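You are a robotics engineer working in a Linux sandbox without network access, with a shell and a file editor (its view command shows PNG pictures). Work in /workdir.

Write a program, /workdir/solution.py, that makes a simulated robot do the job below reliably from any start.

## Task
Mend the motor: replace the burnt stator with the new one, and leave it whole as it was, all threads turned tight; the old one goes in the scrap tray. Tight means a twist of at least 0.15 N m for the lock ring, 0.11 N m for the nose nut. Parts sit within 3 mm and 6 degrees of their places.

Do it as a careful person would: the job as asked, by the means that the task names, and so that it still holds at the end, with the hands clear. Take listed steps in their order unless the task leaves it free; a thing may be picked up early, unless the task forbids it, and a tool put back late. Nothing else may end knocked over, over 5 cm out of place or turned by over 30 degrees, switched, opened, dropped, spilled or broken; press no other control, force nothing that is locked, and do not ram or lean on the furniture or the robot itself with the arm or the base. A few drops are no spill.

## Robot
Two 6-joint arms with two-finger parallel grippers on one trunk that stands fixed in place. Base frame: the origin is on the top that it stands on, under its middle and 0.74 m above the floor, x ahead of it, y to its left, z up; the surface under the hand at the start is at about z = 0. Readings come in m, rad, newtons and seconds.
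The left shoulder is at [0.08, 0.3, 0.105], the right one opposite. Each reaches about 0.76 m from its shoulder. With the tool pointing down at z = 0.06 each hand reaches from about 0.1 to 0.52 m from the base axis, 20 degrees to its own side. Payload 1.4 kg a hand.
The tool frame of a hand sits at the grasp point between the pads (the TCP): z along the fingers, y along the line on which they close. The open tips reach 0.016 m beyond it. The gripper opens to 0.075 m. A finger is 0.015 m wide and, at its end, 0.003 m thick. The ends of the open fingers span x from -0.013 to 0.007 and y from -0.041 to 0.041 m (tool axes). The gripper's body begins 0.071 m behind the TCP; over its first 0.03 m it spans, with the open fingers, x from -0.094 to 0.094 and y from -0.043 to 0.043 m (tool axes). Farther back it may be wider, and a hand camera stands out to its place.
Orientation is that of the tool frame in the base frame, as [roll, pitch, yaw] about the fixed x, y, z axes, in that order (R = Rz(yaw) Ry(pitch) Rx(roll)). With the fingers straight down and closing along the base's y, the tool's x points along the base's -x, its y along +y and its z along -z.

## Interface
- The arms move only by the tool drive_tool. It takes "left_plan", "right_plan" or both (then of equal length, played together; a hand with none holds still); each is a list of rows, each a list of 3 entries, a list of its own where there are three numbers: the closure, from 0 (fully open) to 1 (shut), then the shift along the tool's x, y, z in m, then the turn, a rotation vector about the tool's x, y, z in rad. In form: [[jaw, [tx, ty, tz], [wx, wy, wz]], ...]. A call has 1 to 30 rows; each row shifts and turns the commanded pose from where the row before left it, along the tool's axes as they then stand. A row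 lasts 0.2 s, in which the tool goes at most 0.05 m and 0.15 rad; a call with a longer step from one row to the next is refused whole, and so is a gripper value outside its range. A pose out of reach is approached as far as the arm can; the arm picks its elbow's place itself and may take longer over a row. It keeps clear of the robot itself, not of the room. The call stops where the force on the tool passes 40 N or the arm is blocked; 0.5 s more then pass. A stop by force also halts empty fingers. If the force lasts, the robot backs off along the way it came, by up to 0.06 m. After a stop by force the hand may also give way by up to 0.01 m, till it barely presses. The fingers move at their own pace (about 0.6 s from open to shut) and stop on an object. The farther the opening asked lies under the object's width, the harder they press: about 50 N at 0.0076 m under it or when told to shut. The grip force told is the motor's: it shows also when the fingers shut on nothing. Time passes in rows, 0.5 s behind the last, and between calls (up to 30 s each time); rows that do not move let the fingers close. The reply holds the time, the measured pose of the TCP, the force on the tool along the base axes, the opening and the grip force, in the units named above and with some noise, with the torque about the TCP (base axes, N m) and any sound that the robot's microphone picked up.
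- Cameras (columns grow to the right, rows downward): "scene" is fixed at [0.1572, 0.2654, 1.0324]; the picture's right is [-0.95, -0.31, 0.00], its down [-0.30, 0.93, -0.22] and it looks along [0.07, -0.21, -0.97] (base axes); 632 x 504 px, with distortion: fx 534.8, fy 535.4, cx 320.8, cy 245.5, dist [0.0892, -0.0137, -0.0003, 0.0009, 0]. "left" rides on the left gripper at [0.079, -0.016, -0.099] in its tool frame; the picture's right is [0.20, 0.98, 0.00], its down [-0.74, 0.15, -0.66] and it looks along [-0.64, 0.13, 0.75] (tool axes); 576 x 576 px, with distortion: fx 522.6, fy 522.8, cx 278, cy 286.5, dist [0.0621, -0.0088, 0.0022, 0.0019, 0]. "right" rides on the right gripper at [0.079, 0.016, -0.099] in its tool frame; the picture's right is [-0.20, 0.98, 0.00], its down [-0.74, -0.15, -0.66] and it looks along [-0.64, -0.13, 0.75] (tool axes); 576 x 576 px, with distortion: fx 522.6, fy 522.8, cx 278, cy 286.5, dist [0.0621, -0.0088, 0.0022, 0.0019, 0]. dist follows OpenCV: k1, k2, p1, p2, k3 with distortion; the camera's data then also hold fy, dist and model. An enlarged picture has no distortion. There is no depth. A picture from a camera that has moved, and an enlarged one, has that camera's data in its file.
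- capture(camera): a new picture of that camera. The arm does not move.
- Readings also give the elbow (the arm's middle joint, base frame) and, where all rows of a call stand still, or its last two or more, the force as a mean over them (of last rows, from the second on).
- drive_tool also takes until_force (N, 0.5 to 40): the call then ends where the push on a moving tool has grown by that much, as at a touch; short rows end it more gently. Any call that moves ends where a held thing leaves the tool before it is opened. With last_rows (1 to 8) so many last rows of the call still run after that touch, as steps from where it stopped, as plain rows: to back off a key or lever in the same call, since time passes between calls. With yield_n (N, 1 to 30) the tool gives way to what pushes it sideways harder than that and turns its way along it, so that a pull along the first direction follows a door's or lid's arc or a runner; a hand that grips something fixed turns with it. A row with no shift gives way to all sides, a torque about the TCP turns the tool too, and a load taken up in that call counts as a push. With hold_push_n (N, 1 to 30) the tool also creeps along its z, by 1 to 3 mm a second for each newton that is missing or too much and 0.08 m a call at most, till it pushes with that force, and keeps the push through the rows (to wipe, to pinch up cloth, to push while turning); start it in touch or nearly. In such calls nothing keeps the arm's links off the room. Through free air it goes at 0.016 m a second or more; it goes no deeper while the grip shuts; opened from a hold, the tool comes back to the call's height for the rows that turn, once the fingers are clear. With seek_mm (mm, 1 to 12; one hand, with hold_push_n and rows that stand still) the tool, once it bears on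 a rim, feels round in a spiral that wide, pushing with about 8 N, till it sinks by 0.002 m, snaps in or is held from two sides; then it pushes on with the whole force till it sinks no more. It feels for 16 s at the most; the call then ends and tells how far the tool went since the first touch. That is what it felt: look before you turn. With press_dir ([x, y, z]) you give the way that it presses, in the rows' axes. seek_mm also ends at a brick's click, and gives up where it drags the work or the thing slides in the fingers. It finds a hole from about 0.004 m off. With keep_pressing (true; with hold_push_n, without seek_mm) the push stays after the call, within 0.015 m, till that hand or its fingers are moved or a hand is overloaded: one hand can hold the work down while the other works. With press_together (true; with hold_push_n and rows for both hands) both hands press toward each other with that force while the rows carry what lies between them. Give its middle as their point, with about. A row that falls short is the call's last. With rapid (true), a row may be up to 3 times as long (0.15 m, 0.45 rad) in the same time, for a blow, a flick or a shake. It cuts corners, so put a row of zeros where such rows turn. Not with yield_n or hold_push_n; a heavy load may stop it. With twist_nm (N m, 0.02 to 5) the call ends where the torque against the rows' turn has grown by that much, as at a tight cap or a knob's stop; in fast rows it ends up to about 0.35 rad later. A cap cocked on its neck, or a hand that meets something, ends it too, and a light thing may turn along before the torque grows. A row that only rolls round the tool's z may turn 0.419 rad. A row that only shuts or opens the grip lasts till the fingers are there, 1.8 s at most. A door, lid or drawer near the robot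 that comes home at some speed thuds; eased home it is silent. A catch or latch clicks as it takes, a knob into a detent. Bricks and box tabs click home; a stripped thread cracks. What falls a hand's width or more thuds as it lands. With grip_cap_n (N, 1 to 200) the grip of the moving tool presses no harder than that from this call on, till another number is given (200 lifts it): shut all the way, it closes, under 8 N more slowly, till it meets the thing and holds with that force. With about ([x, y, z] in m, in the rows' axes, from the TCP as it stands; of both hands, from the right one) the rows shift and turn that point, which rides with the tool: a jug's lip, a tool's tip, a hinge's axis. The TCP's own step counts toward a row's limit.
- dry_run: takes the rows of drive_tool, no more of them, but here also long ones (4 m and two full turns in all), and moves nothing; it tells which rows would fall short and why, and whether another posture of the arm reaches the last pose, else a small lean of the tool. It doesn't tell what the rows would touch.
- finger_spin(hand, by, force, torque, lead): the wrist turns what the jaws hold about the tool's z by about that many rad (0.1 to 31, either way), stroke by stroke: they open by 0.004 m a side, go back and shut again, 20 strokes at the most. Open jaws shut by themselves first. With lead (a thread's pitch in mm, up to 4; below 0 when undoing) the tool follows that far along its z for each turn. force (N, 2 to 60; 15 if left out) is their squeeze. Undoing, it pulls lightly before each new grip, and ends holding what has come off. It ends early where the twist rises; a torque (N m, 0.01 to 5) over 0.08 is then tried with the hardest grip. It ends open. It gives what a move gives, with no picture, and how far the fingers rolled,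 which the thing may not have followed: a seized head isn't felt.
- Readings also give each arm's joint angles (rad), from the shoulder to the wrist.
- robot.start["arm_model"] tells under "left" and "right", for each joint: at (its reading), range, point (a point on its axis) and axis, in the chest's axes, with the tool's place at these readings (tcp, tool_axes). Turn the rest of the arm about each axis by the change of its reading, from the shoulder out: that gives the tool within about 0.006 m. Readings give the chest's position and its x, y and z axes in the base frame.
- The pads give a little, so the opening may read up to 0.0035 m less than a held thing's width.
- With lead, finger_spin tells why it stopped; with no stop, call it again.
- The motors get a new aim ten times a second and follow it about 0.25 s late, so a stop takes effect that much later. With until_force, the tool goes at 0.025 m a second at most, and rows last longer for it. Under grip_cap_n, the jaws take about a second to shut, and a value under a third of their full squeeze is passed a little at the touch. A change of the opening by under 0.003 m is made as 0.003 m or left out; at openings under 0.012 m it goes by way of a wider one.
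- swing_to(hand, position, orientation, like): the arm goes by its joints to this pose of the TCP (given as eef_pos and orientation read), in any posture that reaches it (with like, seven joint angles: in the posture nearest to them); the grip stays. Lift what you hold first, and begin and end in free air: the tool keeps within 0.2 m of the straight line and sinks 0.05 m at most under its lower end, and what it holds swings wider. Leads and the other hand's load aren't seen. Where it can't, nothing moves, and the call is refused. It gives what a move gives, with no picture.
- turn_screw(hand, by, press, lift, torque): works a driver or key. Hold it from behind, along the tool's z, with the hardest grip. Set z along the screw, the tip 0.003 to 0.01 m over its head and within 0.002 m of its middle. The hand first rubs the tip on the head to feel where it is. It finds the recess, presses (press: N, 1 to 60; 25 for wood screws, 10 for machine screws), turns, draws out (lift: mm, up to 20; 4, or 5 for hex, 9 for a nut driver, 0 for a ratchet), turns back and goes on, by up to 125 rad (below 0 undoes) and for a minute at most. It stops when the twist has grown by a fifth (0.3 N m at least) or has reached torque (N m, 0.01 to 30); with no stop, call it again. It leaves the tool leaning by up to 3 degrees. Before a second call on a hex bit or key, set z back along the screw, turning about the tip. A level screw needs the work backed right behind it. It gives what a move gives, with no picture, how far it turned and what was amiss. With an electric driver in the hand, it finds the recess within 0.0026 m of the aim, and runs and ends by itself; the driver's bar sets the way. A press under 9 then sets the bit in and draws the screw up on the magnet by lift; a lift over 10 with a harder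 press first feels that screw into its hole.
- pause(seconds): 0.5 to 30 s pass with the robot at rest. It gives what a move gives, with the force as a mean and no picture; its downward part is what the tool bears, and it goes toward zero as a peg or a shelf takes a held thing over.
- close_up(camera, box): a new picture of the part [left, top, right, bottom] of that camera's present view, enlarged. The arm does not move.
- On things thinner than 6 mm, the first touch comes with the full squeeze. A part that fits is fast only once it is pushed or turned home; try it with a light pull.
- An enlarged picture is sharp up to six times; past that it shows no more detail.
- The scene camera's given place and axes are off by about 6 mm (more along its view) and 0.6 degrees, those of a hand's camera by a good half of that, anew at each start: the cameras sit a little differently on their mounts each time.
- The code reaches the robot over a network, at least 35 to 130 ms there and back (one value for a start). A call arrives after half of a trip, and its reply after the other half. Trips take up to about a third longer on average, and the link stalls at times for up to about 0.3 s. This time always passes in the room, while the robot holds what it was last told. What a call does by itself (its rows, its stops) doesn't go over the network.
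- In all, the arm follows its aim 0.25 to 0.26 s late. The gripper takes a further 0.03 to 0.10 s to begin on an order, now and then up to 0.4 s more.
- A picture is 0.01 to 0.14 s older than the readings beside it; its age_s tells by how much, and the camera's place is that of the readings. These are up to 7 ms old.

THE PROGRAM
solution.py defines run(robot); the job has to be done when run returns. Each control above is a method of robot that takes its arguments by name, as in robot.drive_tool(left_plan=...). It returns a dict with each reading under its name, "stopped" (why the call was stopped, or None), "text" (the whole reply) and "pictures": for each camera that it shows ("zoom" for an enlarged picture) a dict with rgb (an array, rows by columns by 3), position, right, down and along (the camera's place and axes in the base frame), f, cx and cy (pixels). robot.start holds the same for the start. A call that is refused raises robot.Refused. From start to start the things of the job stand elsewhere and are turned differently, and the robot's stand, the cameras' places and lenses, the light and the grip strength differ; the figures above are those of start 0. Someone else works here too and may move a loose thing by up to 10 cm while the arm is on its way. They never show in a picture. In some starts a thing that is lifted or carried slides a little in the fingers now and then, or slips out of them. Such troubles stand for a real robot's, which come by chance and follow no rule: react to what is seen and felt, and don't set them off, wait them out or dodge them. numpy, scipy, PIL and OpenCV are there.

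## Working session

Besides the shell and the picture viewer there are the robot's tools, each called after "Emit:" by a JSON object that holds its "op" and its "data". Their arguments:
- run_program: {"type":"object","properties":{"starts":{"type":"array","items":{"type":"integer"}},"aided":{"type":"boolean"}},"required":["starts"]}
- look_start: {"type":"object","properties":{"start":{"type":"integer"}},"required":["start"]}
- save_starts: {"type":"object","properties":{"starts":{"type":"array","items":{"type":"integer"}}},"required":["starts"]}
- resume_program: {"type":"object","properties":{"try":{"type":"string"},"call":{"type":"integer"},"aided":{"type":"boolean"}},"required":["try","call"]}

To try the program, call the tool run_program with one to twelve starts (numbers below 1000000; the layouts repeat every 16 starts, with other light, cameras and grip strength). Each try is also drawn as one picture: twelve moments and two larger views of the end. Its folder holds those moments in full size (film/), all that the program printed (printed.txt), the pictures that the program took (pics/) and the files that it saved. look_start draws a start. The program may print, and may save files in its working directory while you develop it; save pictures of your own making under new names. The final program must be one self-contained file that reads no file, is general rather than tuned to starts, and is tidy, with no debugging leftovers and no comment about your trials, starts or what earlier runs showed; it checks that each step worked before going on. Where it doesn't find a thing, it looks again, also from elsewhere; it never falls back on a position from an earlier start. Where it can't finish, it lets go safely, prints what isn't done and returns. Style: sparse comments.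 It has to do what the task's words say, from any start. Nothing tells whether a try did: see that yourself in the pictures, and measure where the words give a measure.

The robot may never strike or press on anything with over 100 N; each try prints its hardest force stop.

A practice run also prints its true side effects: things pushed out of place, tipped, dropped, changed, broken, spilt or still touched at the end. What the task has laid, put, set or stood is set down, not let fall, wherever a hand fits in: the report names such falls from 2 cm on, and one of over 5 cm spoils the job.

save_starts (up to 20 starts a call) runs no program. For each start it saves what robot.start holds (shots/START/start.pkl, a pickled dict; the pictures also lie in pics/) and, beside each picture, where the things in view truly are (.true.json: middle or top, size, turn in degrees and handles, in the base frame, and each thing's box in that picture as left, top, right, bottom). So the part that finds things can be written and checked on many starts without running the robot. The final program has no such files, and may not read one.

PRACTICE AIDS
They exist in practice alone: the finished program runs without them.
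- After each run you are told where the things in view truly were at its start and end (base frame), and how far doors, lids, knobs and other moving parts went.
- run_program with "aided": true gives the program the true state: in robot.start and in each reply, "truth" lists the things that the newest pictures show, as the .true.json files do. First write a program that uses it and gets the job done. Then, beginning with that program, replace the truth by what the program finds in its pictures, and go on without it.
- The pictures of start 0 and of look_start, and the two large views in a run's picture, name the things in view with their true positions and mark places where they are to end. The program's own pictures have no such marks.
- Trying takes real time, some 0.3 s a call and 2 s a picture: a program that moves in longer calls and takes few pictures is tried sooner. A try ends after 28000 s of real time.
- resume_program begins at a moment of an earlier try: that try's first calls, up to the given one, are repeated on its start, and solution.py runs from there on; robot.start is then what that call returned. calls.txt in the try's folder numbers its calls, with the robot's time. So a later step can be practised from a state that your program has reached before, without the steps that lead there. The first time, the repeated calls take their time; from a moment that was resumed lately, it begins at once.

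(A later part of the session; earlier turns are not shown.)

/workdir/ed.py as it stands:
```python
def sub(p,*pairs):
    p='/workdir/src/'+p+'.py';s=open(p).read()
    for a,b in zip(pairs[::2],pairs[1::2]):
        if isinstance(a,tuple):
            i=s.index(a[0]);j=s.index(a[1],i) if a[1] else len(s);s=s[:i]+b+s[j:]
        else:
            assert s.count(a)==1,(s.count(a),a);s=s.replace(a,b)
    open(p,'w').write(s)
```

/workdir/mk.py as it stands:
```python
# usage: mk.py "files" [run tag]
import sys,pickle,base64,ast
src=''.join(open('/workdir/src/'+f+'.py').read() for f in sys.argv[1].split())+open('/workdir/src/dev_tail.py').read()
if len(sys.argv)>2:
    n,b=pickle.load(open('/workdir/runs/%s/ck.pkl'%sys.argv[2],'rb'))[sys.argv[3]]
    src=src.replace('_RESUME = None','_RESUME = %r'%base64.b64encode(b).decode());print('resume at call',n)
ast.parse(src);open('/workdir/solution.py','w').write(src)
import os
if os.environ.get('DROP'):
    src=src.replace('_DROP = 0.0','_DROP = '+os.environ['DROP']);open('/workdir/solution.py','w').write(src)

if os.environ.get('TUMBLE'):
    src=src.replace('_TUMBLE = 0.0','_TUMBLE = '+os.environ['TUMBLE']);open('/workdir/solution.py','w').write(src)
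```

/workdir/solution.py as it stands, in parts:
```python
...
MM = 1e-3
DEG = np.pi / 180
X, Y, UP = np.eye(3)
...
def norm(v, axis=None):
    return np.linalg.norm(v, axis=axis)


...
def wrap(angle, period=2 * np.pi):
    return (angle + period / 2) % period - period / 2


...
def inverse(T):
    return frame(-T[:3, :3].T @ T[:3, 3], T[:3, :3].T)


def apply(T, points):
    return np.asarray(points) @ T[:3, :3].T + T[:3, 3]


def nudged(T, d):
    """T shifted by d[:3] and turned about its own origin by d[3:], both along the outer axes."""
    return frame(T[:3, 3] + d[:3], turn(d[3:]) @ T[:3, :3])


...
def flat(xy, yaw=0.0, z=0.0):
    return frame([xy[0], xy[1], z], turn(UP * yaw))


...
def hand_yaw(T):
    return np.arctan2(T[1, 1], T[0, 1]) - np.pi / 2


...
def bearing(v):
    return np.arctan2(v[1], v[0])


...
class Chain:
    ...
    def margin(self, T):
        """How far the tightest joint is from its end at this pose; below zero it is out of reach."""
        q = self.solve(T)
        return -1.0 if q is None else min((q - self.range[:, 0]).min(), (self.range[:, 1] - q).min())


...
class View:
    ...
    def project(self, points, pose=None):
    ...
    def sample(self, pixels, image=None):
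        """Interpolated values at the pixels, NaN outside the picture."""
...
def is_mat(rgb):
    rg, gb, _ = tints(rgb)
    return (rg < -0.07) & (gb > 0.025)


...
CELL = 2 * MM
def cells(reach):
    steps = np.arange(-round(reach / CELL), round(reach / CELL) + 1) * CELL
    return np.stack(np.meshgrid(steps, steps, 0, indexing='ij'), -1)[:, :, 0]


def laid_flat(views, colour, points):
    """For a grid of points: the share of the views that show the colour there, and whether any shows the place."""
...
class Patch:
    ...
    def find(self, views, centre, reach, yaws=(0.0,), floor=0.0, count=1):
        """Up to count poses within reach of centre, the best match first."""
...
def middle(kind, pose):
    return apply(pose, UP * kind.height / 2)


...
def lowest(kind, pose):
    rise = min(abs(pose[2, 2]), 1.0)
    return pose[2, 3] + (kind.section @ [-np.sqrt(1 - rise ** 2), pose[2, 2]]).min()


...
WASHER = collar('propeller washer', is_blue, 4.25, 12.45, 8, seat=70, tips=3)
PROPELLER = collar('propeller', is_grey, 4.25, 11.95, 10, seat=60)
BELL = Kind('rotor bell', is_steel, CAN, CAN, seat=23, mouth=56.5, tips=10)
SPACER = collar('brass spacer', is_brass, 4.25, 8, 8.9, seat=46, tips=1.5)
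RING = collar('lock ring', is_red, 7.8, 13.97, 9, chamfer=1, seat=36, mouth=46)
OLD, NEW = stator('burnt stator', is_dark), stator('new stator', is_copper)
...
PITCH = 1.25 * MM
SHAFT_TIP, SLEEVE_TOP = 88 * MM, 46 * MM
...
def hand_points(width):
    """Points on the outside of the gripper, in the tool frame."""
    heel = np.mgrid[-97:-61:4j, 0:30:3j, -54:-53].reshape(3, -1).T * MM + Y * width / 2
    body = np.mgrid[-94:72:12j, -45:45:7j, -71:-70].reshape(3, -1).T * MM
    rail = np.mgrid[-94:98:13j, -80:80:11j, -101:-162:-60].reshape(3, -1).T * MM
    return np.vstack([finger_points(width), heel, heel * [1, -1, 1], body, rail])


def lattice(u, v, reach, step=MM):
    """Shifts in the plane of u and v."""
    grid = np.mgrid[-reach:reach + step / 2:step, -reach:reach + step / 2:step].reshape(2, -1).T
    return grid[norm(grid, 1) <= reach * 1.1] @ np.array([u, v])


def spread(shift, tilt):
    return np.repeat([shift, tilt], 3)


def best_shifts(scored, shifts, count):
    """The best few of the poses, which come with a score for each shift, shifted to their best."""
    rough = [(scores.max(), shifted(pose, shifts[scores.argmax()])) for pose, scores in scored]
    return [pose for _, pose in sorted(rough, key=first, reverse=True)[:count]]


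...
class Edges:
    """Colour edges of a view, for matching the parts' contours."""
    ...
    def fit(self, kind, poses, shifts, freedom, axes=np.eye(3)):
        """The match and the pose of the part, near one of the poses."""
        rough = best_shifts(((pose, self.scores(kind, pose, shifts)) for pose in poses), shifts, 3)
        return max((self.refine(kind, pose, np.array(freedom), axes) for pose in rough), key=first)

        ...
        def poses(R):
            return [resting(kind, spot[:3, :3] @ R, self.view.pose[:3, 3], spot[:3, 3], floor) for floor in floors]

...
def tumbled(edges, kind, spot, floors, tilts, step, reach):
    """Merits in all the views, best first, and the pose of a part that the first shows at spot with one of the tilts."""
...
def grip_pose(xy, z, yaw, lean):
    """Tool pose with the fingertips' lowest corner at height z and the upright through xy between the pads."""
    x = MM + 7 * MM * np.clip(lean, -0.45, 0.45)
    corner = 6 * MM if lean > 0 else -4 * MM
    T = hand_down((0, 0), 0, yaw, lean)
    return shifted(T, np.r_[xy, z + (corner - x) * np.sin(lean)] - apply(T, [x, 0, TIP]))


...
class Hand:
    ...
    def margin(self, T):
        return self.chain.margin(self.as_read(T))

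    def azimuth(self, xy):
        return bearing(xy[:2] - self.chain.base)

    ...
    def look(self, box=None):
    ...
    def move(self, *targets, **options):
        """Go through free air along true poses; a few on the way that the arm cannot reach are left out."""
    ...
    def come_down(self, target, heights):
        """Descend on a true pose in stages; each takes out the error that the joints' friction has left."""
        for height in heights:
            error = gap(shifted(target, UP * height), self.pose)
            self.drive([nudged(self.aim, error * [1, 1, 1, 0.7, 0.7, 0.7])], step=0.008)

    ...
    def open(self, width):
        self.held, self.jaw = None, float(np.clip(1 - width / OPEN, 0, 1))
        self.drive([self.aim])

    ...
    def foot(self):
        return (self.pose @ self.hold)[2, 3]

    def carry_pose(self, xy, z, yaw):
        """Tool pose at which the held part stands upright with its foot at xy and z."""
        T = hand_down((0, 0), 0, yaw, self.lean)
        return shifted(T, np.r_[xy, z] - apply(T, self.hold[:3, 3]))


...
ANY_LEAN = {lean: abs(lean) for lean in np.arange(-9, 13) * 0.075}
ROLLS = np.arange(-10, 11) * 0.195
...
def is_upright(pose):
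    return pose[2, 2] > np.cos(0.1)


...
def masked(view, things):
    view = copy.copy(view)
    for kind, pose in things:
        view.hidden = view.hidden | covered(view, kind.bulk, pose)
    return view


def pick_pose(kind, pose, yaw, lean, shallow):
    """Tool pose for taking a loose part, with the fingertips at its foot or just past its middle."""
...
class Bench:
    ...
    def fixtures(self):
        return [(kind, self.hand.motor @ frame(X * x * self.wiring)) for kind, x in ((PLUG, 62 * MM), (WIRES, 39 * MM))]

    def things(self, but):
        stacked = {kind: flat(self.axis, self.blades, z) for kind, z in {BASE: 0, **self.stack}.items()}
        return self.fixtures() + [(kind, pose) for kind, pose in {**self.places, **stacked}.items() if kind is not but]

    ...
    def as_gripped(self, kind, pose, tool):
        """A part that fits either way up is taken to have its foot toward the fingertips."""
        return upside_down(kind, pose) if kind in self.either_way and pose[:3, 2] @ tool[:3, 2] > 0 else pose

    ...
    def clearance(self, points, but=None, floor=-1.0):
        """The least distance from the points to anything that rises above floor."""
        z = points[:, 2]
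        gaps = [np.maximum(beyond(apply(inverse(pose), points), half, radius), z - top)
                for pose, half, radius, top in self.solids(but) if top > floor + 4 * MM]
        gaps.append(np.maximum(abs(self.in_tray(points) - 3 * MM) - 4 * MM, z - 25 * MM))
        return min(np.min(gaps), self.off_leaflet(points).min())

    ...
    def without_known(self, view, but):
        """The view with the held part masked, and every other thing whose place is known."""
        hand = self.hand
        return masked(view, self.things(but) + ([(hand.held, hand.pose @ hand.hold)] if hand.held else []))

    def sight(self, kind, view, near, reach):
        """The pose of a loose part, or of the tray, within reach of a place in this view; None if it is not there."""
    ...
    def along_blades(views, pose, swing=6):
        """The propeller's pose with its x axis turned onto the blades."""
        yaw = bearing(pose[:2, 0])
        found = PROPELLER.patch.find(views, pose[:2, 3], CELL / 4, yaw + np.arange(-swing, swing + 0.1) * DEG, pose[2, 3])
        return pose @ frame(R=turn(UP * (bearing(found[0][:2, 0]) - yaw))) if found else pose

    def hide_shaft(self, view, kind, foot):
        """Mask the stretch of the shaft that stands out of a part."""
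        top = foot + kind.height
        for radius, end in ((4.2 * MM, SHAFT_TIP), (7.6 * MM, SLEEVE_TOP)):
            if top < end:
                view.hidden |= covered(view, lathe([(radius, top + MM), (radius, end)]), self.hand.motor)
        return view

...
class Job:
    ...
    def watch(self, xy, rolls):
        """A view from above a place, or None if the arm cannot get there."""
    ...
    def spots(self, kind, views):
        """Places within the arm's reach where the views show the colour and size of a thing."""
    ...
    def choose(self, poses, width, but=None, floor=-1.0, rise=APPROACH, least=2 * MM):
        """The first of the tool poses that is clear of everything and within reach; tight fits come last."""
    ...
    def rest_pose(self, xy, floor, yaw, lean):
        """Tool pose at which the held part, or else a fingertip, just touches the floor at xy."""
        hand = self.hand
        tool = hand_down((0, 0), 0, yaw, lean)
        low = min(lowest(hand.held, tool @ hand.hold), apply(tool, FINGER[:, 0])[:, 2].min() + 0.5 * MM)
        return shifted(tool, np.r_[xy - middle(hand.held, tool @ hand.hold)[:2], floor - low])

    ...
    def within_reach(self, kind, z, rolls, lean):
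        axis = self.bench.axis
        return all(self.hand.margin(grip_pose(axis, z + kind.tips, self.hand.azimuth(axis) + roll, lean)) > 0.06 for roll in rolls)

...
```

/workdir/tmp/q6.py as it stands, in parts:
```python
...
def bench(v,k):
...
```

View /workdir/runs/037_start204/film.png

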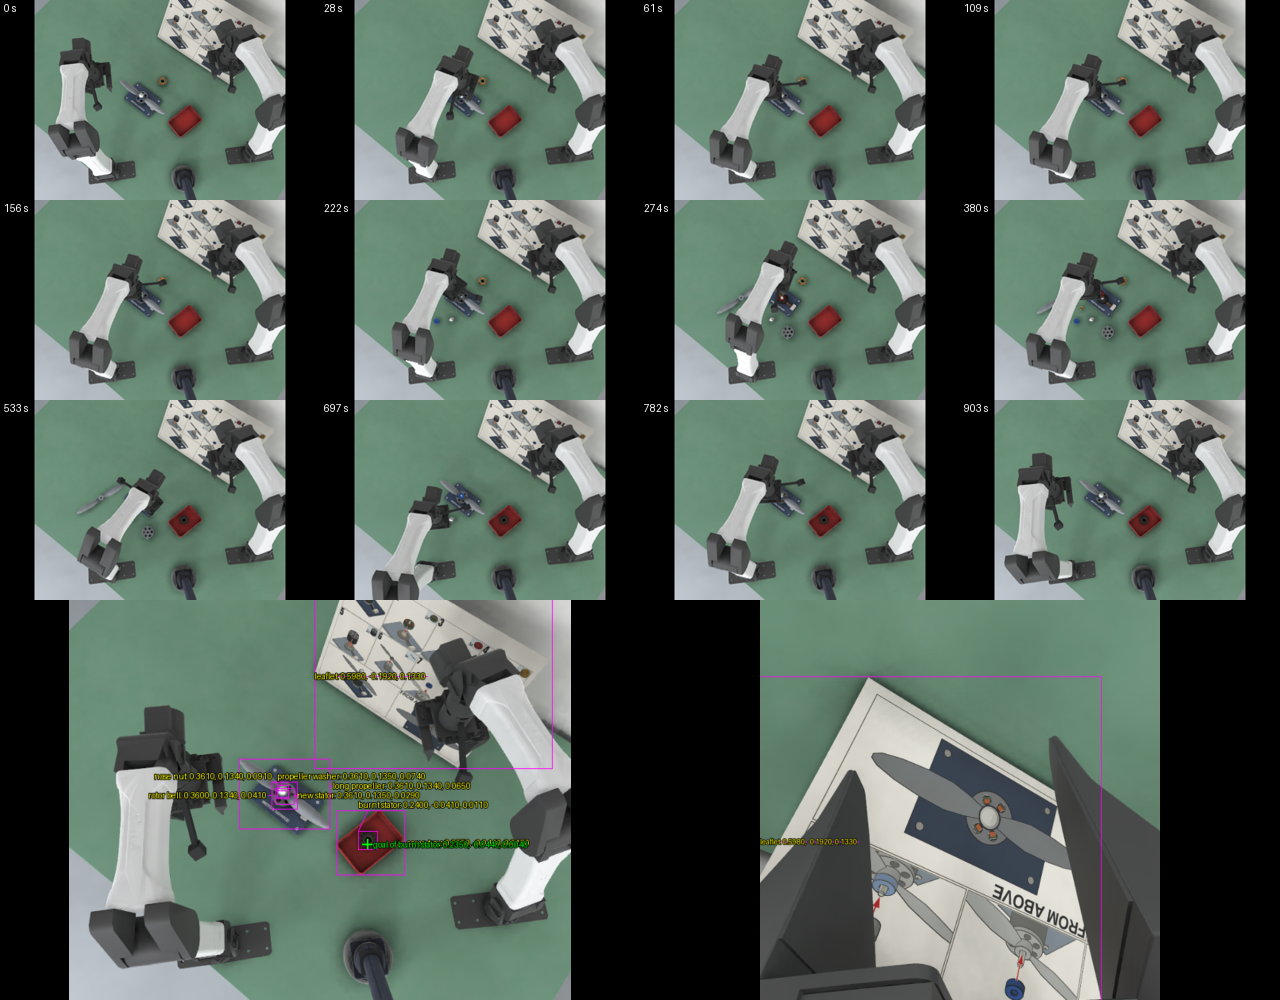

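```bash
cd /workdir && cat runs/03[014]_*/say.txt | grep -o "heard: [a-z ,]*" | sort | uniq -c; cat runs/03[014]_*/say.txt | grep "tighten(" | sed 's/.*tighten(\([a-z]*\)) -> \([A-Za-z]*\).*tw\(.*\)/\1 \2 \3/' | sort | awk '{k=$1" "$2; n[k]++; if(!(k in lo)||$3<lo[k])lo[k]=$3; if($3>hi[k])hi[k]=$3} END{for(k in n)print k,n[k],lo[k],hi[k]}'; awk 'length>120{print FILENAME":"FNR": "$0}' src/[1-4]*.py | sed 's/src\/\(..\)_[a-z]*.py/\1/'
```

```text
     54 heard: thud
ring True 34 0.33 0.39
nut True 28 0.25 0.39
10:303:             around = (out > self.blur) & (out < self.blur + 12 * MM) & ~(self.open_back & (local[..., 1] > self.half[1]))
25:23:         # Heights of its foot when it is home and when its bore meets the shaft, and of the fingertips over its foot there.
25:28:         self.walls = np.array([np.r_[a + (b - a) * share, b - a] for a, b in zip(self.section, self.section[1:]) if b[1] > a[1]
25:29:                                for share in np.arange(0.5, np.ceil(norm(b - a) / (1.5 * MM))) / np.ceil(norm(b - a) / (1.5 * MM))])
25:59:     return apply(pose, UP * kind.height / 2 + X * (np.linspace(-0.115, 0.115, 17)[:, None] if kind is PROPELLER else [[0]]))
25:85:     return kind.colour(inside).sum() / (len(inside) + 1), (kind.colour(around) & ~is_mat(around)).sum() / (len(around) + 1)
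25:111: CAN = [(4.25, 32.5), (5.25, 31.5), (22.85, 31.5), (22.85, 1), (23.85, 0), (27, 0), (27, 31.3), (27, 35.7), (26.65, 36), (5.25, 36), (4.25, 35)]
25:256:         return max((self.fit(kind, [nudged(pose, np.r_[step, axes[:, 1] * tilt]) for tilt in tilts], shifts, freedom, axes)
25:286:     """Merits in all the views, best first, and the pose of a part that the first shows at spot with one of the tilts."""
25:293:         scored = ((pose, sum(e.scores(kind, pose, shifts).reshape(len(floors), -1).max(1) for e in edges)) for pose in poses)
25:298:             found.append((np.mean(merits) - 0.1 * min(abs(np.sin(2 * tilt)), 0.5), sorted(merits)[::-1], fits[np.argmax(merits)][1]))
30:129:         half = np.clip((np.hypot(kind.radius, kind.height / 2) + 3 * MM) * view.f[0] / norm(centre - view.pose[:3, 3]), 60, 250)
30:286:         short = [int(row) for key in reply if 'fall short' in key for row in re.findall(r'\d+', reply[key].split('(')[0])]
40:37:         tool = nudged(tool, np.r_[0, 0, 0, 0.7 * np.cross(tool[:3, 1], pose[:3, 1]) * np.sign(tool[:3, 1] @ pose[:3, 1])])
40:113:         return any(norm(middle(kind, pose) - middle(other, at)) < 0.8 * (kind.core + other.core) for other, at in self.things(kind))
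40:152:             match, pose = edges.fit(kind, poses, lattice(X, Y, 10 * MM), spread(3 * MM, 0.01 if is_upright(known) else 0.05))
40:163:         found = PROPELLER.patch.find(views, pose[:2, 3], CELL / 4, yaw + np.arange(-swing, swing + 0.1) * DEG, pose[2, 3])
40:178:         match, pose = Edges(view).fit(kind, [flat(self.axis, 0, kind.seat)], rises, [0.2 * MM, 0.2 * MM, MM] + [0.005] * 3)
40:199:                 if room[tuple(index.T)].min() > kind.radius + spare and self.clearance(points, kind) > kind.radius + spare + 5 * MM:
40:294:                  for z, short in ((0.124, 0.025), (0.09, 0.01)) for roll in rolls for lean in (0, 0.15, 0.3, 0.45, -0.2))
40:321:         bench.wiring = min((-1, 1), key=lambda side: laid_flat(views[:-1], is_navy, apply(hand.motor, plug * [side, 1, 1]))[0].sum())
40:358:             yield from self.spots(kind, [self.bench.without_known(view, kind) if mask else masked(view, self.bench.fixtures())])
40:402:         merits, pose = tumbled([Edges(pair[not on_another]) for pair in pairs], kind, flat(centre, bearing(pose[:2, 0]), centre[2]),
40:403:                                bench.floors(kind, centre, view.pose[:3, 3]), [*tilts] + [np.pi] * (not kind.two_way), 0.16, 5 * MM)
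40:408:         return Edges(self.hand.zoom(view, kind, pose)).sharpen(kind, pose, spread(2 * MM, 0.01 if is_upright(pose) else 0.05))
40:458:                 options.append((cost + (0 if is_upright(pose) else 6 * upward + 3 * abs(askew)), tool, yaw, lean, shallow))
40:461:         tool = self.choose((option[1] for option in sorted(options, key=first)), opening(kind), kind, lowest(kind, pose),
40:470:             if seen is None or abs(seen[:3, 2] @ pose[:3, 2]) < 0.9 or norm(middle(kind, seen) - middle(kind, pose)) > 15 * MM:
40:501:             tool = self.choose((self.rest_pose(xy, 0, yaw, np.clip(lean, -most, most)) for xy, yaw in spots), opening(kind))
40:514:         options = sorted((abs(tip) + 0.1 * abs(roll), roll, tip) for roll in ROLLS for tip in (0, 0.15, 0.3, -0.15, -0.3))
40:565:         return all(self.hand.margin(grip_pose(axis, z + kind.tips, self.hand.azimuth(axis) + roll, lean)) > 0.06 for roll in rolls)
40:570:         return next((half for half in np.arange(1.95, 0.5, -0.15) if self.within_reach(kind, z, np.array([1, -1, 0, 0.5]) * half, lean)), 0)
40:616:             hand.move(*(grip_pose(bench.axis, z + kind.tips + 4 * MM, az + a, lean) for a in rolls), swing=0.3, rest=1, rapid=True)
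40:618:         hand.come_down(grip_pose(bench.axis, z + kind.tips, az + roll, lean), (6 * MM, 2.5 * MM, 0) if roll == now else (0,))
40:663:             hand.move(*(hand.carry_pose(bench.axis, z, yaw) for z in np.linspace(hand.foot, SHAFT_TIP + 12 * MM, 4)[1:]), step=0.015)
40:718:         # The fingers mirror in the nut and blur its width, and with it its distance: it is taken to slide only along them.
40:721:         poses = [nudged(pose, np.r_[axes[:, 1] * y, axes[:, 1] * tilt * free]) for y in (0, -MM, MM) for tilt in (0, -0.1, 0.1)]
40:722:         pose = edges.fit(kind, poses, lattice(axes[:, 0] * (1 if free else 0.1), axes[:, 2], 7 * MM, 0.7 * MM), freedom, axes)[1]
40:817:         print('Stopped: %s. Not done: %s.' % (trouble, ', '.join('%s the %s' % (verb, kind.name) for verb, kind in job.todo)))
```

```bash
cd /workdir && python3 - <<'E'
from ed import sub
sub('10_base',
"""            around = (out > self.blur) & (out < self.blur + 12 * MM) & ~(self.open_back & (local[..., 1] > self.half[1]))
""","""            behind = self.open_back & (local[..., 1] > self.half[1])
            around = (out > self.blur) & (out < self.blur + 12 * MM) & ~behind
""")
sub('25_parts',
"""        # Heights of its foot when it is home and when its bore meets the shaft, and of the fingertips over its foot there.
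""","""        # Heights of its foot at home and where its bore meets the shaft, and of the fingertips over its foot.
""",
("""        self.walls = np.array(""","""        self.solid = np.zeros"""),
"""        rising = [(a, b - a, np.ceil(norm(b - a) / (1.5 * MM))) for a, b in pairs(self.section) if b[1] > a[1]]
        self.walls = np.array([np.r_[a + d * i / count, d] for a, d, count in rising for i in np.arange(0.5, count)])
""",
"""    return apply(pose, UP * kind.height / 2 + X * (np.linspace(-0.115, 0.115, 17)[:, None] if kind is PROPELLER else [[0]]))
""","""    along = np.linspace(-0.115, 0.115, 17) if kind is PROPELLER else np.zeros(1)
    return apply(pose, UP * kind.height / 2 + X * along[:, None])
""",
"""    return kind.colour(inside).sum() / (len(inside) + 1), (kind.colour(around) & ~is_mat(around)).sum() / (len(around) + 1)
""","""    return [hits.sum() / (len(hits) + 1) for hits in (kind.colour(inside), kind.colour(around) & ~is_mat(around))]
""",
"(27, 31.3), (27, 35.7), (26.65, 36), (5.25, 36)","(27, 31.3), (27, 35.7),\n       (26.65, 36), (5.25, 36)",
("""        return max((self.fit(kind, [nudged(pose, np.r_[step""","""    def lying"""),
"""        steps = np.arange(-depth, depth + 1)[:, None] * ray / norm(ray) * 1.5 * MM
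        groups = ([nudged(pose, np.r_[step, axes[:, 1] * tilt]) for tilt in tilts] for step in steps)
        return max((self.fit(kind, poses, shifts, freedom, axes) for poses in groups), key=first)

""",
'''"""Merits in all the views, best first, and the pose of a part that the first shows at spot with one of the tilts."""''',
'''"""Merits in the views, best first, and the pose of a part that the first shows at spot with one of the tilts."""''',
"""    shifts, found = (near + rises[:, None]).reshape(-1, 3), []
    for tilt in tilts:
""","""    shifts, found = (near + rises[:, None]).reshape(-1, 3), []

    def scores(pose):
        return sum(e.scores(kind, pose, shifts).reshape(len(floors), -1).max(1) for e in edges)

    for tilt in tilts:
""",
("""        scored = ((pose, sum(e.scores""","""            fits = [e.fit"""),
"""        for rough in best_shifts(((pose, scores(pose)) for pose in poses), rises, 4 if tilt == np.pi / 2 else 2):
""",
"""            found.append((np.mean(merits) - 0.1 * min(abs(np.sin(2 * tilt)), 0.5), sorted(merits)[::-1], fits[np.argmax(merits)][1]))
""","""            worth = np.mean(merits) - 0.1 * min(abs(np.sin(2 * tilt)), 0.5)
            found.append((worth, sorted(merits)[::-1], fits[np.argmax(merits)][1]))
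""")
sub('10_base',"""def turn(w):""","""def pairs(items):
    return zip(items, items[1:])


def turn(w):""")
sub('25_parts',"for a, b in zip(edge, edge[1:])","for a, b in pairs(edge)")
sub('30_hand',
"for a, b in zip(poses, poses[1:])","for a, b in pairs(poses)",
"for a, b in zip(keys, keys[1:])","for a, b in pairs(keys)",
"""        half = np.clip((np.hypot(kind.radius, kind.height / 2) + 3 * MM) * view.f[0] / norm(centre - view.pose[:3, 3]), 60, 250)
""","""        size = np.hypot(kind.radius, kind.height / 2) + 3 * MM
        half = np.clip(size * view.f[0] / norm(centre - view.pose[:3, 3]), 60, 250)
""",
"""        short = [int(row) for key in reply if 'fall short' in key for row in re.findall(r'\\d+', reply[key].split('(')[0])]
        # The first rows only lead away from where the hand is now.
        return all(row <= min(6, len(route) - 8) for row in short)
""","""        short = ' '.join(reply[key].split('(')[0] for key in reply if 'fall short' in key)
        # The first rows only lead away from where the hand is now.
        return all(int(row) <= min(6, len(route) - 8) for row in re.findall(r'\\d+', short))
""")
sub('40_job',
"""        tool = nudged(tool, np.r_[0, 0, 0, 0.7 * np.cross(tool[:3, 1], pose[:3, 1]) * np.sign(tool[:3, 1] @ pose[:3, 1])])
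""","""        squaring = np.cross(tool[:3, 1], pose[:3, 1]) * np.sign(tool[:3, 1] @ pose[:3, 1])
        tool = nudged(tool, np.r_[0, 0, 0, 0.7 * squaring])
""",
"""        return any(norm(middle(kind, pose) - middle(other, at)) < 0.8 * (kind.core + other.core) for other, at in self.things(kind))
""","""        centre = middle(kind, pose)
        return any(norm(centre - middle(other, at)) < 0.8 * (kind.core + other.core) for other, at in self.things(kind))
""",
"""            match, pose = edges.fit(kind, poses, lattice(X, Y, 10 * MM), spread(3 * MM, 0.01 if is_upright(known) else 0.05))
""","""            match, pose = edges.fit(kind, poses, lattice(X, Y, 10 * MM), spread(3 * MM, wobble(known)))
""",
"spread(2 * MM, 0.01 if is_upright(pose) else 0.05))","spread(2 * MM, wobble(pose)))",
"""def opening(kind):""","""def wobble(pose):
    return 0.01 if is_upright(pose) else 0.05


def opening(kind):""",
"""        found = PROPELLER.patch.find(views, pose[:2, 3], CELL / 4, yaw + np.arange(-swing, swing + 0.1) * DEG, pose[2, 3])
""","""        yaws = yaw + np.arange(-swing, swing + 0.1) * DEG
        found = PROPELLER.patch.find(views, pose[:2, 3], CELL / 4, yaws, pose[2, 3])
""",
"""        match, pose = Edges(view).fit(kind, [flat(self.axis, 0, kind.seat)], rises, [0.2 * MM, 0.2 * MM, MM] + [0.005] * 3)
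""","""        freedom = [0.2 * MM, 0.2 * MM, MM, 0.005, 0.005, 0.005]
        match, pose = Edges(view).fit(kind, [flat(self.axis, 0, kind.seat)], rises, freedom)
""",
"""                if room[tuple(index.T)].min() > kind.radius + spare and self.clearance(points, kind) > kind.radius + spare + 5 * MM:
""","""                need = kind.radius + spare
                if room[tuple(index.T)].min() > need and self.clearance(points, kind) > need + 5 * MM:
""",
"""                 for z, short in ((0.124, 0.025), (0.09, 0.01)) for roll in rolls for lean in (0, 0.15, 0.3, 0.45, -0.2))
""","""                 for z, short in ((0.124, 0.025), (0.09, 0.01))
                 for roll in rolls for lean in (0, 0.15, 0.3, 0.45, -0.2))
""",
"""        plug = cells(8 * MM) + [60 * MM, 0, 15 * MM]
        bench.wiring = min((-1, 1), key=lambda side: laid_flat(views[:-1], is_navy, apply(hand.motor, plug * [side, 1, 1]))[0].sum())
""","""        plugs = {side: apply(hand.motor, cells(8 * MM) + [side * 60 * MM, 0, 15 * MM]) for side in (-1, 1)}
        bench.wiring = min(plugs, key=lambda side: laid_flat(views[:-1], is_navy, plugs[side])[0].sum())
""",
"""            yield from self.spots(kind, [self.bench.without_known(view, kind) if mask else masked(view, self.bench.fixtures())])
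""","""            view = self.bench.without_known(view, kind) if mask else masked(view, self.bench.fixtures())
            yield from self.spots(kind, [view])
""",
("""        views = [view] + [self.watch(centre[:2], rolls)""","""    def closely"""),
"""        others = [self.watch(centre[:2], rolls) for rolls in ((-1.5, -0.8), (0, 0.4, -0.4), (1.5, 0.8))]
        views = [view] + [other for other in others if other]
        clean = [bench.without_known(seen, kind) for seen in views]
        on_another = np.mean([seen.sample(seen.project(centre[None]), seen.hidden) != 0 for seen in clean]) > 0.6
        edges = [Edges(seen) for seen in (views if on_another else clean)]
        steps = list(range(4 if kind is PROPELLER else 9)) + ([] if kind.two_way else [9, 10, 16])
        spot, floors = flat(centre, bearing(pose[:2, 0]), centre[2]), bench.floors(kind, centre, view.pose[:3, 3])
        merits, pose = tumbled(edges, kind, spot, floors, np.array(steps) * np.pi / 16, 0.16, 5 * MM)
        return merits, bench.along_blades(views, pose) if kind is PROPELLER else pose

""",
("""        az, options = hand.azimuth(pose[:2, 3]), []""","""        if tool is None:
            return False
        grip"""),
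"""        options = sorted(self.table_grips(kind, pose, leans), key=first)
        if abs(hand.width - opening(kind)) > 3 * MM:
            hand.open(opening(kind))
        least = -2 * MM if leans is ANY_LEAN else 2 * MM
        tool = self.choose((option[1] for option in options), opening(kind), kind, lowest(kind, pose), least=least)
""",
"""    def pick(self, kind, leans):""","""    def table_grips(self, kind, pose, leans):
        \"\"\"Cost, tool pose, yaw, lean and shallowness of the grips that would hold a loose part.\"\"\"
        az, upright = self.hand.azimuth(pose[:2, 3]), is_upright(pose)
        for yaw, lean, shallow in itertools.product(az + ROLLS, leans, (False, True) if upright else (True,)):
            tool = pick_pose(kind, pose, yaw, lean, shallow)
            _, askew, upward = (inverse(tool) @ self.bench.as_gripped(kind, pose, tool))[:3, 2]
            cost = leans[lean] + 0.1 * abs(wrap(hand_yaw(tool) - self.yaws.get(kind, az))) + 2 * shallow
            if abs(askew) > 0.98:
                # By its ends, a part that has rolled against something can be brought out into the open.
                yield cost + 10, tool, yaw, lean, shallow
            elif abs(askew) < 0.4 and abs(wrap(hand_yaw(tool) - yaw)) < 0.1:
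                yield cost + (0 if upright else 6 * upward + 3 * abs(askew)), tool, yaw, lean, shallow

    def pick(self, kind, leans):""",
"""            view = hand.look()
            seen = bench.sight(kind, view, middle(kind, pose)[:2], 0.02)
            if seen is None or abs(seen[:3, 2] @ pose[:3, 2]) < 0.9 or norm(middle(kind, seen) - middle(kind, pose)) > 15 * MM:
""","""            view, centre = hand.look(), middle(kind, pose)
            seen = bench.sight(kind, view, centre[:2], 0.02)
            if seen is None or abs(seen[:3, 2] @ pose[:3, 2]) < 0.9 or norm(middle(kind, seen) - centre) > 15 * MM:
""",
"""            tool = self.choose((self.rest_pose(xy, 0, yaw, np.clip(lean, -most, most)) for xy, yaw in spots), opening(kind))
""","""            poses = (self.rest_pose(xy, 0, yaw, np.clip(lean, -most, most)) for xy, yaw in spots)
            tool = self.choose(poses, opening(kind))
""",
"""        options = sorted((abs(tip) + 0.1 * abs(roll), roll, tip) for roll in ROLLS for tip in (0, 0.15, 0.3, -0.15, -0.3))
""","""        options = sorted((abs(tip) + 0.1 * abs(roll), roll, tip) for roll in ROLLS for tip in np.arange(-2, 3) * 0.15)
""",
"""        axis = self.bench.axis
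        return all(self.hand.margin(grip_pose(axis, z + kind.tips, self.hand.azimuth(axis) + roll, lean)) > 0.06 for roll in rolls)
""","""        hand, axis = self.hand, self.bench.axis
        return all(hand.margin(grip_pose(axis, z + kind.tips, hand.azimuth(axis) + a, lean)) > 0.06 for a in rolls)
""",
"""        z = kind.seat + kind.turns * PITCH + 5 * MM
        return next((half for half in np.arange(1.95, 0.5, -0.15) if self.within_reach(kind, z, np.array([1, -1, 0, 0.5]) * half, lean)), 0)
""","""        z, shares = kind.seat + kind.turns * PITCH + 5 * MM, np.array([1, -1, 0, 0.5])
        return next((a for a in np.arange(1.95, 0.5, -0.15) if self.within_reach(kind, z, shares * a, lean)), 0)
""",
"""            hand.move(*(grip_pose(bench.axis, z + kind.tips + 4 * MM, az + a, lean) for a in rolls), swing=0.3, rest=1, rapid=True)
""","""            poses = (grip_pose(bench.axis, z + kind.tips + 4 * MM, az + a, lean) for a in rolls)
            hand.move(*poses, swing=0.3, rest=1, rapid=True)
""",
"""        hand.come_down(grip_pose(bench.axis, z + kind.tips, az + roll, lean), (6 * MM, 2.5 * MM, 0) if roll == now else (0,))
""","""        stages = (6 * MM, 2.5 * MM, 0) if roll == now else (0,)
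        hand.come_down(grip_pose(bench.axis, z + kind.tips, az + roll, lean), stages)
""",
"""            yaw = hand_yaw(hand.pose)
            hand.move(*(hand.carry_pose(bench.axis, z, yaw) for z in np.linspace(hand.foot, SHAFT_TIP + 12 * MM, 4)[1:]), step=0.015)
""","""            yaw, heights = hand_yaw(hand.pose), np.linspace(hand.foot, SHAFT_TIP + 12 * MM, 4)[1:]
            hand.move(*(hand.carry_pose(bench.axis, z, yaw) for z in heights), step=0.015)
""",
"""        # The fingers mirror in the nut and blur its width, and with it its distance: it is taken to slide only along them.
""","""        # The fingers mirror in the nut and blur its width, and so its distance: it is taken to slide only along them.
""",
("""        poses = [nudged(pose, np.r_[axes[:, 1] * y""","""        edges = Edges(self.bench.hide_shaft(hand.zoom"""),
"""        poses = [nudged(pose, np.r_[axes[:, 1] * y, axes[:, 1] * tilt * free])
                 for y in (0, -MM, MM) for tilt in (0, -0.1, 0.1)]
        shifts = lattice(axes[:, 0] * (1 if free else 0.1), axes[:, 2], 7 * MM, 0.7 * MM)
        pose = edges.fit(kind, poses, shifts, freedom, axes)[1]
""",
"""        print('Stopped: %s. Not done: %s.' % (trouble, ', '.join('%s the %s' % (verb, kind.name) for verb, kind in job.todo)))
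""","""        left = ', '.join('%s the %s' % (verb, kind.name) for verb, kind in job.todo)
        print('Stopped: %s. Not done: %s.' % (trouble, left))
""")
E
./clean.sh; awk 'length>120{print FILENAME":"FNR": "$0}' src/[1-4]*.py; grep -n "pairs" src/[1-4]*.py | cut -c1-120; python3 - <<'E'
import numpy as np,importlib.util
def L(p):
    s=importlib.util.spec_from_file_location('m',p);m=importlib.util.module_from_spec(s);s.loader.exec_module(m);return m
a,b=L('/workdir/solution.py'),L('/workdir/tmp/solution_037.py')
for k in 'NUT WASHER PROPELLER BELL SPACER RING OLD NEW'.split():
    print(k,np.allclose(getattr(a,k).walls,getattr(b,k).walls),end=' ')
print(np.allclose(a.hand_points(.03),b.hand_points(.03)), 8*np.pi/16==np.pi/2, 16*np.pi/16==np.pi)
E
```

```text
1947 lines; over 120: 0 over 130: 0 max 120
src/10_base.py:40:def pairs(items):
src/25_parts.py:28:        rising = [(a, b - a, np.ceil(norm(b - a) / (1.5 * MM))) for a, b in pairs(self.section) if b[
src/25_parts.py:151:    finger = np.vstack([np.linspace(a, b, 8) for edge in FINGER for a, b in pairs(edge)]) + Y * widt
src/30_hand.py:179:        steps = (inverse(a) @ b for a, b in pairs(poses))
src/30_hand.py:272:        for a, b in pairs(keys):
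NUT True WASHER True PROPELLER True BELL True SPACER True RING True OLD True NEW True True True True
```

```bash
cd /workdir && python3 - <<'E'
from ed import sub
sub('dev_tail',"            r = f(**kw); s.n += 1;","            if s.clock > 2000: raise RuntimeError('dev time cap')\n            r = f(**kw); s.n += 1;")
E
TUMBLE=0.35 python3 mk.py "10_base 20_plate 25_parts 30_hand 40_job"
```

```text
(no output)
```

Emit:
{"op": "run_program", "data": {"starts": [118,119,120,121,122,123,124,125,127,128], "aided": true}}

```text
start 118: the program ran to its end; ended at 1161 s after 880 calls; force stops 0; side effects: none; picture: runs/038_start118/film.png
truly, at the start (base frame, m): new stator middle [0.269, 0.049, 0.007], turned 134.0 degrees; rotor bell middle [0.255, 0.17, 0.041], turned -135.0 degrees; long propeller middle [0.255, 0.17, 0.065], turned -135.0 degrees; nose nut middle [0.255, 0.17, 0.091], turned -135.0 degrees; burnt stator middle [0.255, 0.17, 0.029], turned -135.0 degrees; scrap tray top [0.13, 0.092, 0.004], turned 126.0 degrees; leaflet middle [0.568, 0.04, 0.133], turned -120.0 degrees; scrap tray middle [0.13, 0.092, 0.013], turned 126.0 degrees
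truly, at the end (base frame, m): new stator middle [0.255, 0.17, 0.029], turned 65.0 degrees; rotor bell middle [0.255, 0.17, 0.041], turned 95.0 degrees; long propeller middle [0.255, 0.169, 0.065], turned -134.0 degrees; propeller washer middle [0.255, 0.17, 0.074], turned -137.0 degrees; lock ring middle [0.255, 0.17, 0.04], turned -32.0 degrees; nose nut middle [0.255, 0.17, 0.091], turned -51.0 degrees; burnt stator middle [0.125, 0.093, 0.011], turned -61.0 degrees; scrap tray top [0.13, 0.092, 0.004], turned 126.0 degrees; scrap tray middle [0.13, 0.092, 0.013], turned 126.0 degrees; leaflet middle [0.568, 0.04, 0.133], turned -120.0 degrees

start 119: the program ran to its end; ended at 1059 s after 952 calls; force stops 0; side effects: none; picture: runs/038_start119/film.png
truly, at the start (base frame, m): new stator middle [0.433, -0.046, 0.007], turned 9.0 degrees; rotor bell middle [0.45, 0.09, 0.041], turned 180.0 degrees; long propeller middle [0.45, 0.09, 0.065], turned -180.0 degrees; propeller washer middle [0.45, 0.09, 0.074], turned -180.0 degrees; nose nut middle [0.45, 0.09, 0.091], turned 180.0 degrees; burnt stator middle [0.45, 0.09, 0.029], turned -180.0 degrees; scrap tray top [0.22, 0.01, 0.004], turned -180.0 degrees; leaflet middle [0.557, -0.281, 0.133], turned -175.0 degrees; scrap tray middle [0.22, 0.01, 0.013], turned -180.0 degrees
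truly, at the end (base frame, m): new stator middle [0.45, 0.09, 0.029], turned 31.0 degrees; brass spacer middle [0.45, 0.091, 0.05], turned 174.0 degrees; rotor bell middle [0.456, -0.063, 0.018], turned 155.0 degrees; long propeller middle [0.459, -0.006, 0.005], turned 177.0 degrees; propeller washer middle [0.45, 0.09, 0.059], turned -8.0 degrees; lock ring middle [0.45, 0.09, 0.04], turned 123.0 degrees; burnt stator middle [0.228, 0.008, 0.011], turned 137.0 degrees; scrap tray top [0.22, 0.01, 0.004], turned 180.0 degrees; leaflet middle [0.557, -0.281, 0.133], turned -175.0 degrees; scrap tray middle [0.22, 0.01, 0.013], turned 180.0 degrees
Stopped: the propeller washer cannot be found. Not done: lay out the propeller washer, put on the propeller, put on the propeller washer, put on the nose nut.

start 120: the program ran to its end; ended at 1131 s after 867 calls; force stops 0; side effects: none; picture: runs/038_start120/film.png
truly, at the start (base frame, m): new stator middle [0.188, 0.022, 0.007], turned -106.0 degrees; rotor bell middle [0.325, 0.099, 0.041], turned -135.0 degrees; long propeller middle [0.325, 0.099, 0.065], turned -135.0 degrees; propeller washer middle [0.325, 0.099, 0.074], turned -135.0 degrees; lock ring middle [0.325, 0.099, 0.04], turned -135.0 degrees; nose nut middle [0.325, 0.099, 0.091], turned -135.0 degrees; burnt stator middle [0.325, 0.099, 0.029], turned -135.0 degrees; scrap tray top [0.219, -0.12, 0.004], turned -135.0 degrees; scrap tray middle [0.219, -0.12, 0.013], turned -135.0 degrees; leaflet middle [0.579, -0.121, 0.133], turned -137.0 degrees
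truly, at the end (base frame, m): new stator middle [0.325, 0.099, 0.029], turned -80.0 degrees; rotor bell middle [0.325, 0.099, 0.041], turned -53.0 degrees; long propeller middle [0.326, 0.099, 0.065], turned -136.0 degrees; propeller washer middle [0.325, 0.099, 0.074], turned -150.0 degrees; lock ring middle [0.325, 0.099, 0.04], turned 43.0 degrees; nose nut middle [0.325, 0.099, 0.091], turned -41.0 degrees; burnt stator middle [0.219, -0.116, 0.011], turned -158.0 degrees; scrap tray top [0.219, -0.12, 0.004], turned -135.0 degrees; scrap tray middle [0.219, -0.12, 0.013], turned -135.0 degrees; leaflet middle [0.579, -0.121, 0.133], turned -137.0 degrees

start 121: the program ran to its end; ended at 1333 s after 1143 calls; force stops 0; side effects: none; picture: runs/038_start121/film.png
truly, at the start (base frame, m): new stator middle [0.399, 0.135, 0.007], turned -145.0 degrees; rotor bell middle [0.29, 0.134, 0.041], turned -135.0 degrees; long propeller middle [0.29, 0.134, 0.065], turned -135.0 degrees; propeller washer middle [0.29, 0.134, 0.074], turned -135.0 degrees; nose nut middle [0.29, 0.134, 0.091], turned -135.0 degrees; burnt stator middle [0.29, 0.134, 0.029], turned -135.0 degrees; scrap tray top [0.184, -0.085, 0.004], turned -135.0 degrees; leaflet middle [0.464, -0.159, 0.133], turned -123.0 degrees; scrap tray middle [0.184, -0.085, 0.013], turned -135.0 degrees
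truly, at the end (base frame, m): new stator middle [0.29, 0.134, 0.029], turned -155.0 degrees; rotor bell middle [0.29, 0.135, 0.041], turned -170.0 degrees; long propeller middle [0.289, 0.134, 0.065], turned -133.0 degrees; propeller washer middle [0.29, 0.134, 0.074], turned -150.0 degrees; lock ring middle [0.29, 0.134, 0.04], turned -61.0 degrees; nose nut middle [0.29, 0.134, 0.091], turned 136.0 degrees; burnt stator middle [0.184, -0.083, 0.011], turned -160.0 degrees; scrap tray top [0.184, -0.085, 0.004], turned -135.0 degrees; leaflet middle [0.464, -0.159, 0.133], turned -123.0 degrees; scrap tray middle [0.184, -0.085, 0.013], turned -135.0 degrees

start 122: the program ran to its end; ended at 1016 s after 702 calls; force stops 0; side effects: none; picture: runs/038_start122/film.png
truly, at the start (base frame, m): new stator middle [0.332, 0.006, 0.007], turned 94.0 degrees; rotor bell middle [0.29, 0.134, 0.041], turned -135.0 degrees; long propeller middle [0.29, 0.134, 0.065], turned -135.0 degrees; propeller washer middle [0.29, 0.134, 0.074], turned -135.0 degrees; nose nut middle [0.29, 0.134, 0.091], turned -135.0 degrees; burnt stator middle [0.29, 0.134, 0.029], turned -135.0 degrees; scrap tray top [0.184, -0.085, 0.004], turned -135.0 degrees; leaflet middle [0.537, -0.064, 0.133], turned -146.0 degrees; scrap tray middle [0.184, -0.085, 0.013], turned -135.0 degrees
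truly, at the end (base frame, m): new stator middle [0.29, 0.134, 0.029], turned 38.0 degrees; rotor bell middle [0.29, 0.134, 0.041], turned -136.0 degrees; long propeller middle [0.29, 0.135, 0.065], turned -136.0 degrees; propeller washer middle [0.29, 0.134, 0.074], turned -137.0 degrees; lock ring middle [0.29, 0.134, 0.04], turned -122.0 degrees; nose nut middle [0.29, 0.134, 0.091], turned -60.0 degrees; burnt stator middle [0.181, -0.084, 0.011], turned -149.0 degrees; scrap tray top [0.184, -0.085, 0.004], turned -135.0 degrees; leaflet middle [0.537, -0.064, 0.133], turned -146.0 degrees; scrap tray middle [0.184, -0.085, 0.013], turned -135.0 degrees

start 123: the program ran to its end; ended at 891 s after 641 calls; force stops 0; side effects: none; picture: runs/038_start123/film.png
truly, at the start (base frame, m): new stator middle [0.168, -0.03, 0.007], turned -83.0 degrees; rotor bell middle [0.325, 0.099, 0.041], turned -135.0 degrees; long propeller middle [0.325, 0.099, 0.065], turned -135.0 degrees; propeller washer middle [0.325, 0.099, 0.074], turned -135.0 degrees; nose nut middle [0.325, 0.099, 0.091], turned -135.0 degrees; burnt stator middle [0.325, 0.099, 0.029], turned -135.0 degrees; scrap tray top [0.219, -0.12, 0.004], turned -135.0 degrees; scrap tray middle [0.219, -0.12, 0.013], turned -135.0 degrees; leaflet middle [0.586, 0.026, 0.133], turned -123.0 degrees
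truly, at the end (base frame, m): new stator middle [0.325, 0.099, 0.029], turned -48.0 degrees; rotor bell middle [0.326, 0.099, 0.041], turned -137.0 degrees; long propeller middle [0.326, 0.099, 0.065], turned -134.0 degrees; propeller washer middle [0.326, 0.099, 0.074], turned -136.0 degrees; lock ring middle [0.325, 0.099, 0.04], turned -171.0 degrees; nose nut middle [0.325, 0.099, 0.091], turned -44.0 degrees; burnt stator middle [0.226, -0.122, 0.011], turned -145.0 degrees; scrap tray top [0.219, -0.12, 0.004], turned -135.0 degrees; scrap tray middle [0.219, -0.12, 0.013], turned -135.0 degrees; leaflet middle [0.586, 0.026, 0.133], turned -123.0 degrees

start 124: the program ran to its end; ended at 891 s after 659 calls; force stops 0; side effects: none; picture: runs/038_start124/film.png
truly, at the start (base frame, m): new stator middle [0.437, 0.031, 0.007], turned 36.0 degrees; rotor bell middle [0.361, 0.134, 0.041], turned -135.0 degrees; long propeller middle [0.361, 0.134, 0.065], turned -135.0 degrees; propeller washer middle [0.361, 0.134, 0.074], turned -135.0 degrees; lock ring middle [0.361, 0.134, 0.04], turned -135.0 degrees; nose nut middle [0.361, 0.134, 0.091], turned -135.0 degrees; burnt stator middle [0.361, 0.134, 0.029], turned -135.0 degrees; scrap tray top [0.235, -0.044, 0.004], turned -59.0 degrees; leaflet middle [0.598, -0.192, 0.133], turned -134.0 degrees; scrap tray middle [0.235, -0.044, 0.013], turned -59.0 degrees
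truly, at the end (base frame, m): new stator middle [0.361, 0.134, 0.029], turned 43.0 degrees; rotor bell middle [0.36, 0.135, 0.041], turned -48.0 degrees; long propeller middle [0.361, 0.134, 0.065], turned -135.0 degrees; propeller washer middle [0.36, 0.134, 0.074], turned -85.0 degrees; lock ring middle [0.361, 0.134, 0.04], turned -132.0 degrees; nose nut middle [0.361, 0.134, 0.091], turned -59.0 degrees; burnt stator middle [0.239, -0.04, 0.011], turned 121.0 degrees; scrap tray top [0.235, -0.044, 0.004], turned -59.0 degrees; leaflet middle [0.598, -0.192, 0.133], turned -134.0 degrees; scrap tray middle [0.235, -0.044, 0.013], turned -59.0 degrees

start 125: the program ran to its end; ended at 976 s after 741 calls; force stops 0; side effects: none; picture: runs/038_start125/film.png
truly, at the start (base frame, m): new stator middle [0.182, 0.245, 0.007], turned 115.0 degrees; rotor bell middle [0.29, 0.205, 0.041], turned -135.0 degrees; long propeller middle [0.29, 0.205, 0.065], turned -135.0 degrees; propeller washer middle [0.29, 0.205, 0.074], turned -135.0 degrees; nose nut middle [0.29, 0.205, 0.091], turned -135.0 degrees; scrap tray top [0.184, -0.014, 0.004], turned -135.0 degrees; scrap tray middle [0.184, -0.014, 0.013], turned -135.0 degrees; leaflet middle [0.529, -0.014, 0.133], turned -126.0 degrees
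truly, at the end (base frame, m): new stator middle [0.29, 0.205, 0.029], turned 130.0 degrees; rotor bell middle [0.29, 0.205, 0.041], turned -135.0 degrees; long propeller middle [0.29, 0.205, 0.065], turned -137.0 degrees; propeller washer middle [0.29, 0.205, 0.074], turned -135.0 degrees; lock ring middle [0.29, 0.205, 0.04], turned 120.0 degrees; nose nut middle [0.29, 0.205, 0.091], turned -72.0 degrees; burnt stator middle [0.181, -0.018, 0.011], turned -153.0 degrees; scrap tray top [0.183, -0.015, 0.004], turned -136.0 degrees; scrap tray middle [0.183, -0.015, 0.013], turned -136.0 degrees; leaflet middle [0.529, -0.014, 0.133], turned -126.0 degrees

start 127: the program ran to its end; ended at 1182 s after 890 calls; force stops 0; side effects: none; picture: runs/038_start127/film.png
truly, at the start (base frame, m): new stator middle [0.312, 0.191, 0.007], turned 166.0 degrees; rotor bell middle [0.325, 0.099, 0.041], turned -135.0 degrees; long propeller middle [0.325, 0.099, 0.065], turned -135.0 degrees; propeller washer middle [0.325, 0.099, 0.074], turned -135.0 degrees; nose nut middle [0.325, 0.099, 0.091], turned -135.0 degrees; burnt stator middle [0.325, 0.099, 0.029], turned -135.0 degrees; scrap tray top [0.243, -0.078, 0.004], turned -147.0 degrees; scrap tray middle [0.243, -0.078, 0.013], turned -147.0 degrees; leaflet middle [0.678, -0.096, 0.133], turned -130.0 degrees
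truly, at the end (base frame, m): new stator middle [0.325, 0.099, 0.029], turned -144.0 degrees; rotor bell middle [0.325, 0.099, 0.041], turned 31.0 degrees; long propeller middle [0.325, 0.099, 0.065], turned -136.0 degrees; propeller washer middle [0.326, 0.099, 0.074], turned 75.0 degrees; lock ring middle [0.325, 0.099, 0.04], turned -151.0 degrees; nose nut middle [0.325, 0.099, 0.091], turned -47.0 degrees; burnt stator middle [0.242, -0.076, 0.011], turned -164.0 degrees; scrap tray top [0.243, -0.079, 0.004], turned -147.0 degrees; scrap tray middle [0.243, -0.079, 0.013], turned -147.0 degrees; leaflet middle [0.678, -0.096, 0.133], turned -130.0 degrees

start 128: the program ran to its end; ended at 1021 s after 738 calls; force stops 0; side effects: none; picture: runs/038_start128/film.png
truly, at the start (base frame, m): new stator middle [0.19, 0.178, 0.007], turned 155.0 degrees; rotor bell middle [0.325, 0.099, 0.041], turned -135.0 degrees; long propeller middle [0.325, 0.099, 0.065], turned -135.0 degrees; nose nut middle [0.325, 0.099, 0.091], turned -135.0 degrees; burnt stator middle [0.325, 0.099, 0.029], turned -135.0 degrees; scrap tray top [0.168, -0.098, 0.004], turned -47.0 degrees; scrap tray middle [0.168, -0.098, 0.013], turned -47.0 degrees; leaflet middle [0.558, -0.138, 0.133], turned -121.0 degrees
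truly, at the end (base frame, m): new stator middle [0.326, 0.099, 0.029], turned 161.0 degrees; rotor bell middle [0.326, 0.099, 0.041], turned -37.0 degrees; long propeller middle [0.325, 0.099, 0.065], turned -133.0 degrees; propeller washer middle [0.325, 0.099, 0.074], turned -137.0 degrees; lock ring middle [0.325, 0.099, 0.04], turned 4.0 degrees; nose nut middle [0.325, 0.099, 0.091], turned -50.0 degrees; burnt stator middle [0.167, -0.102, 0.011], turned 144.0 degrees; scrap tray top [0.168, -0.098, 0.004], turned -47.0 degrees; scrap tray middle [0.168, -0.098, 0.013], turned -47.0 degrees; leaflet middle [0.558, -0.138, 0.133], turned -121.0 degrees
```

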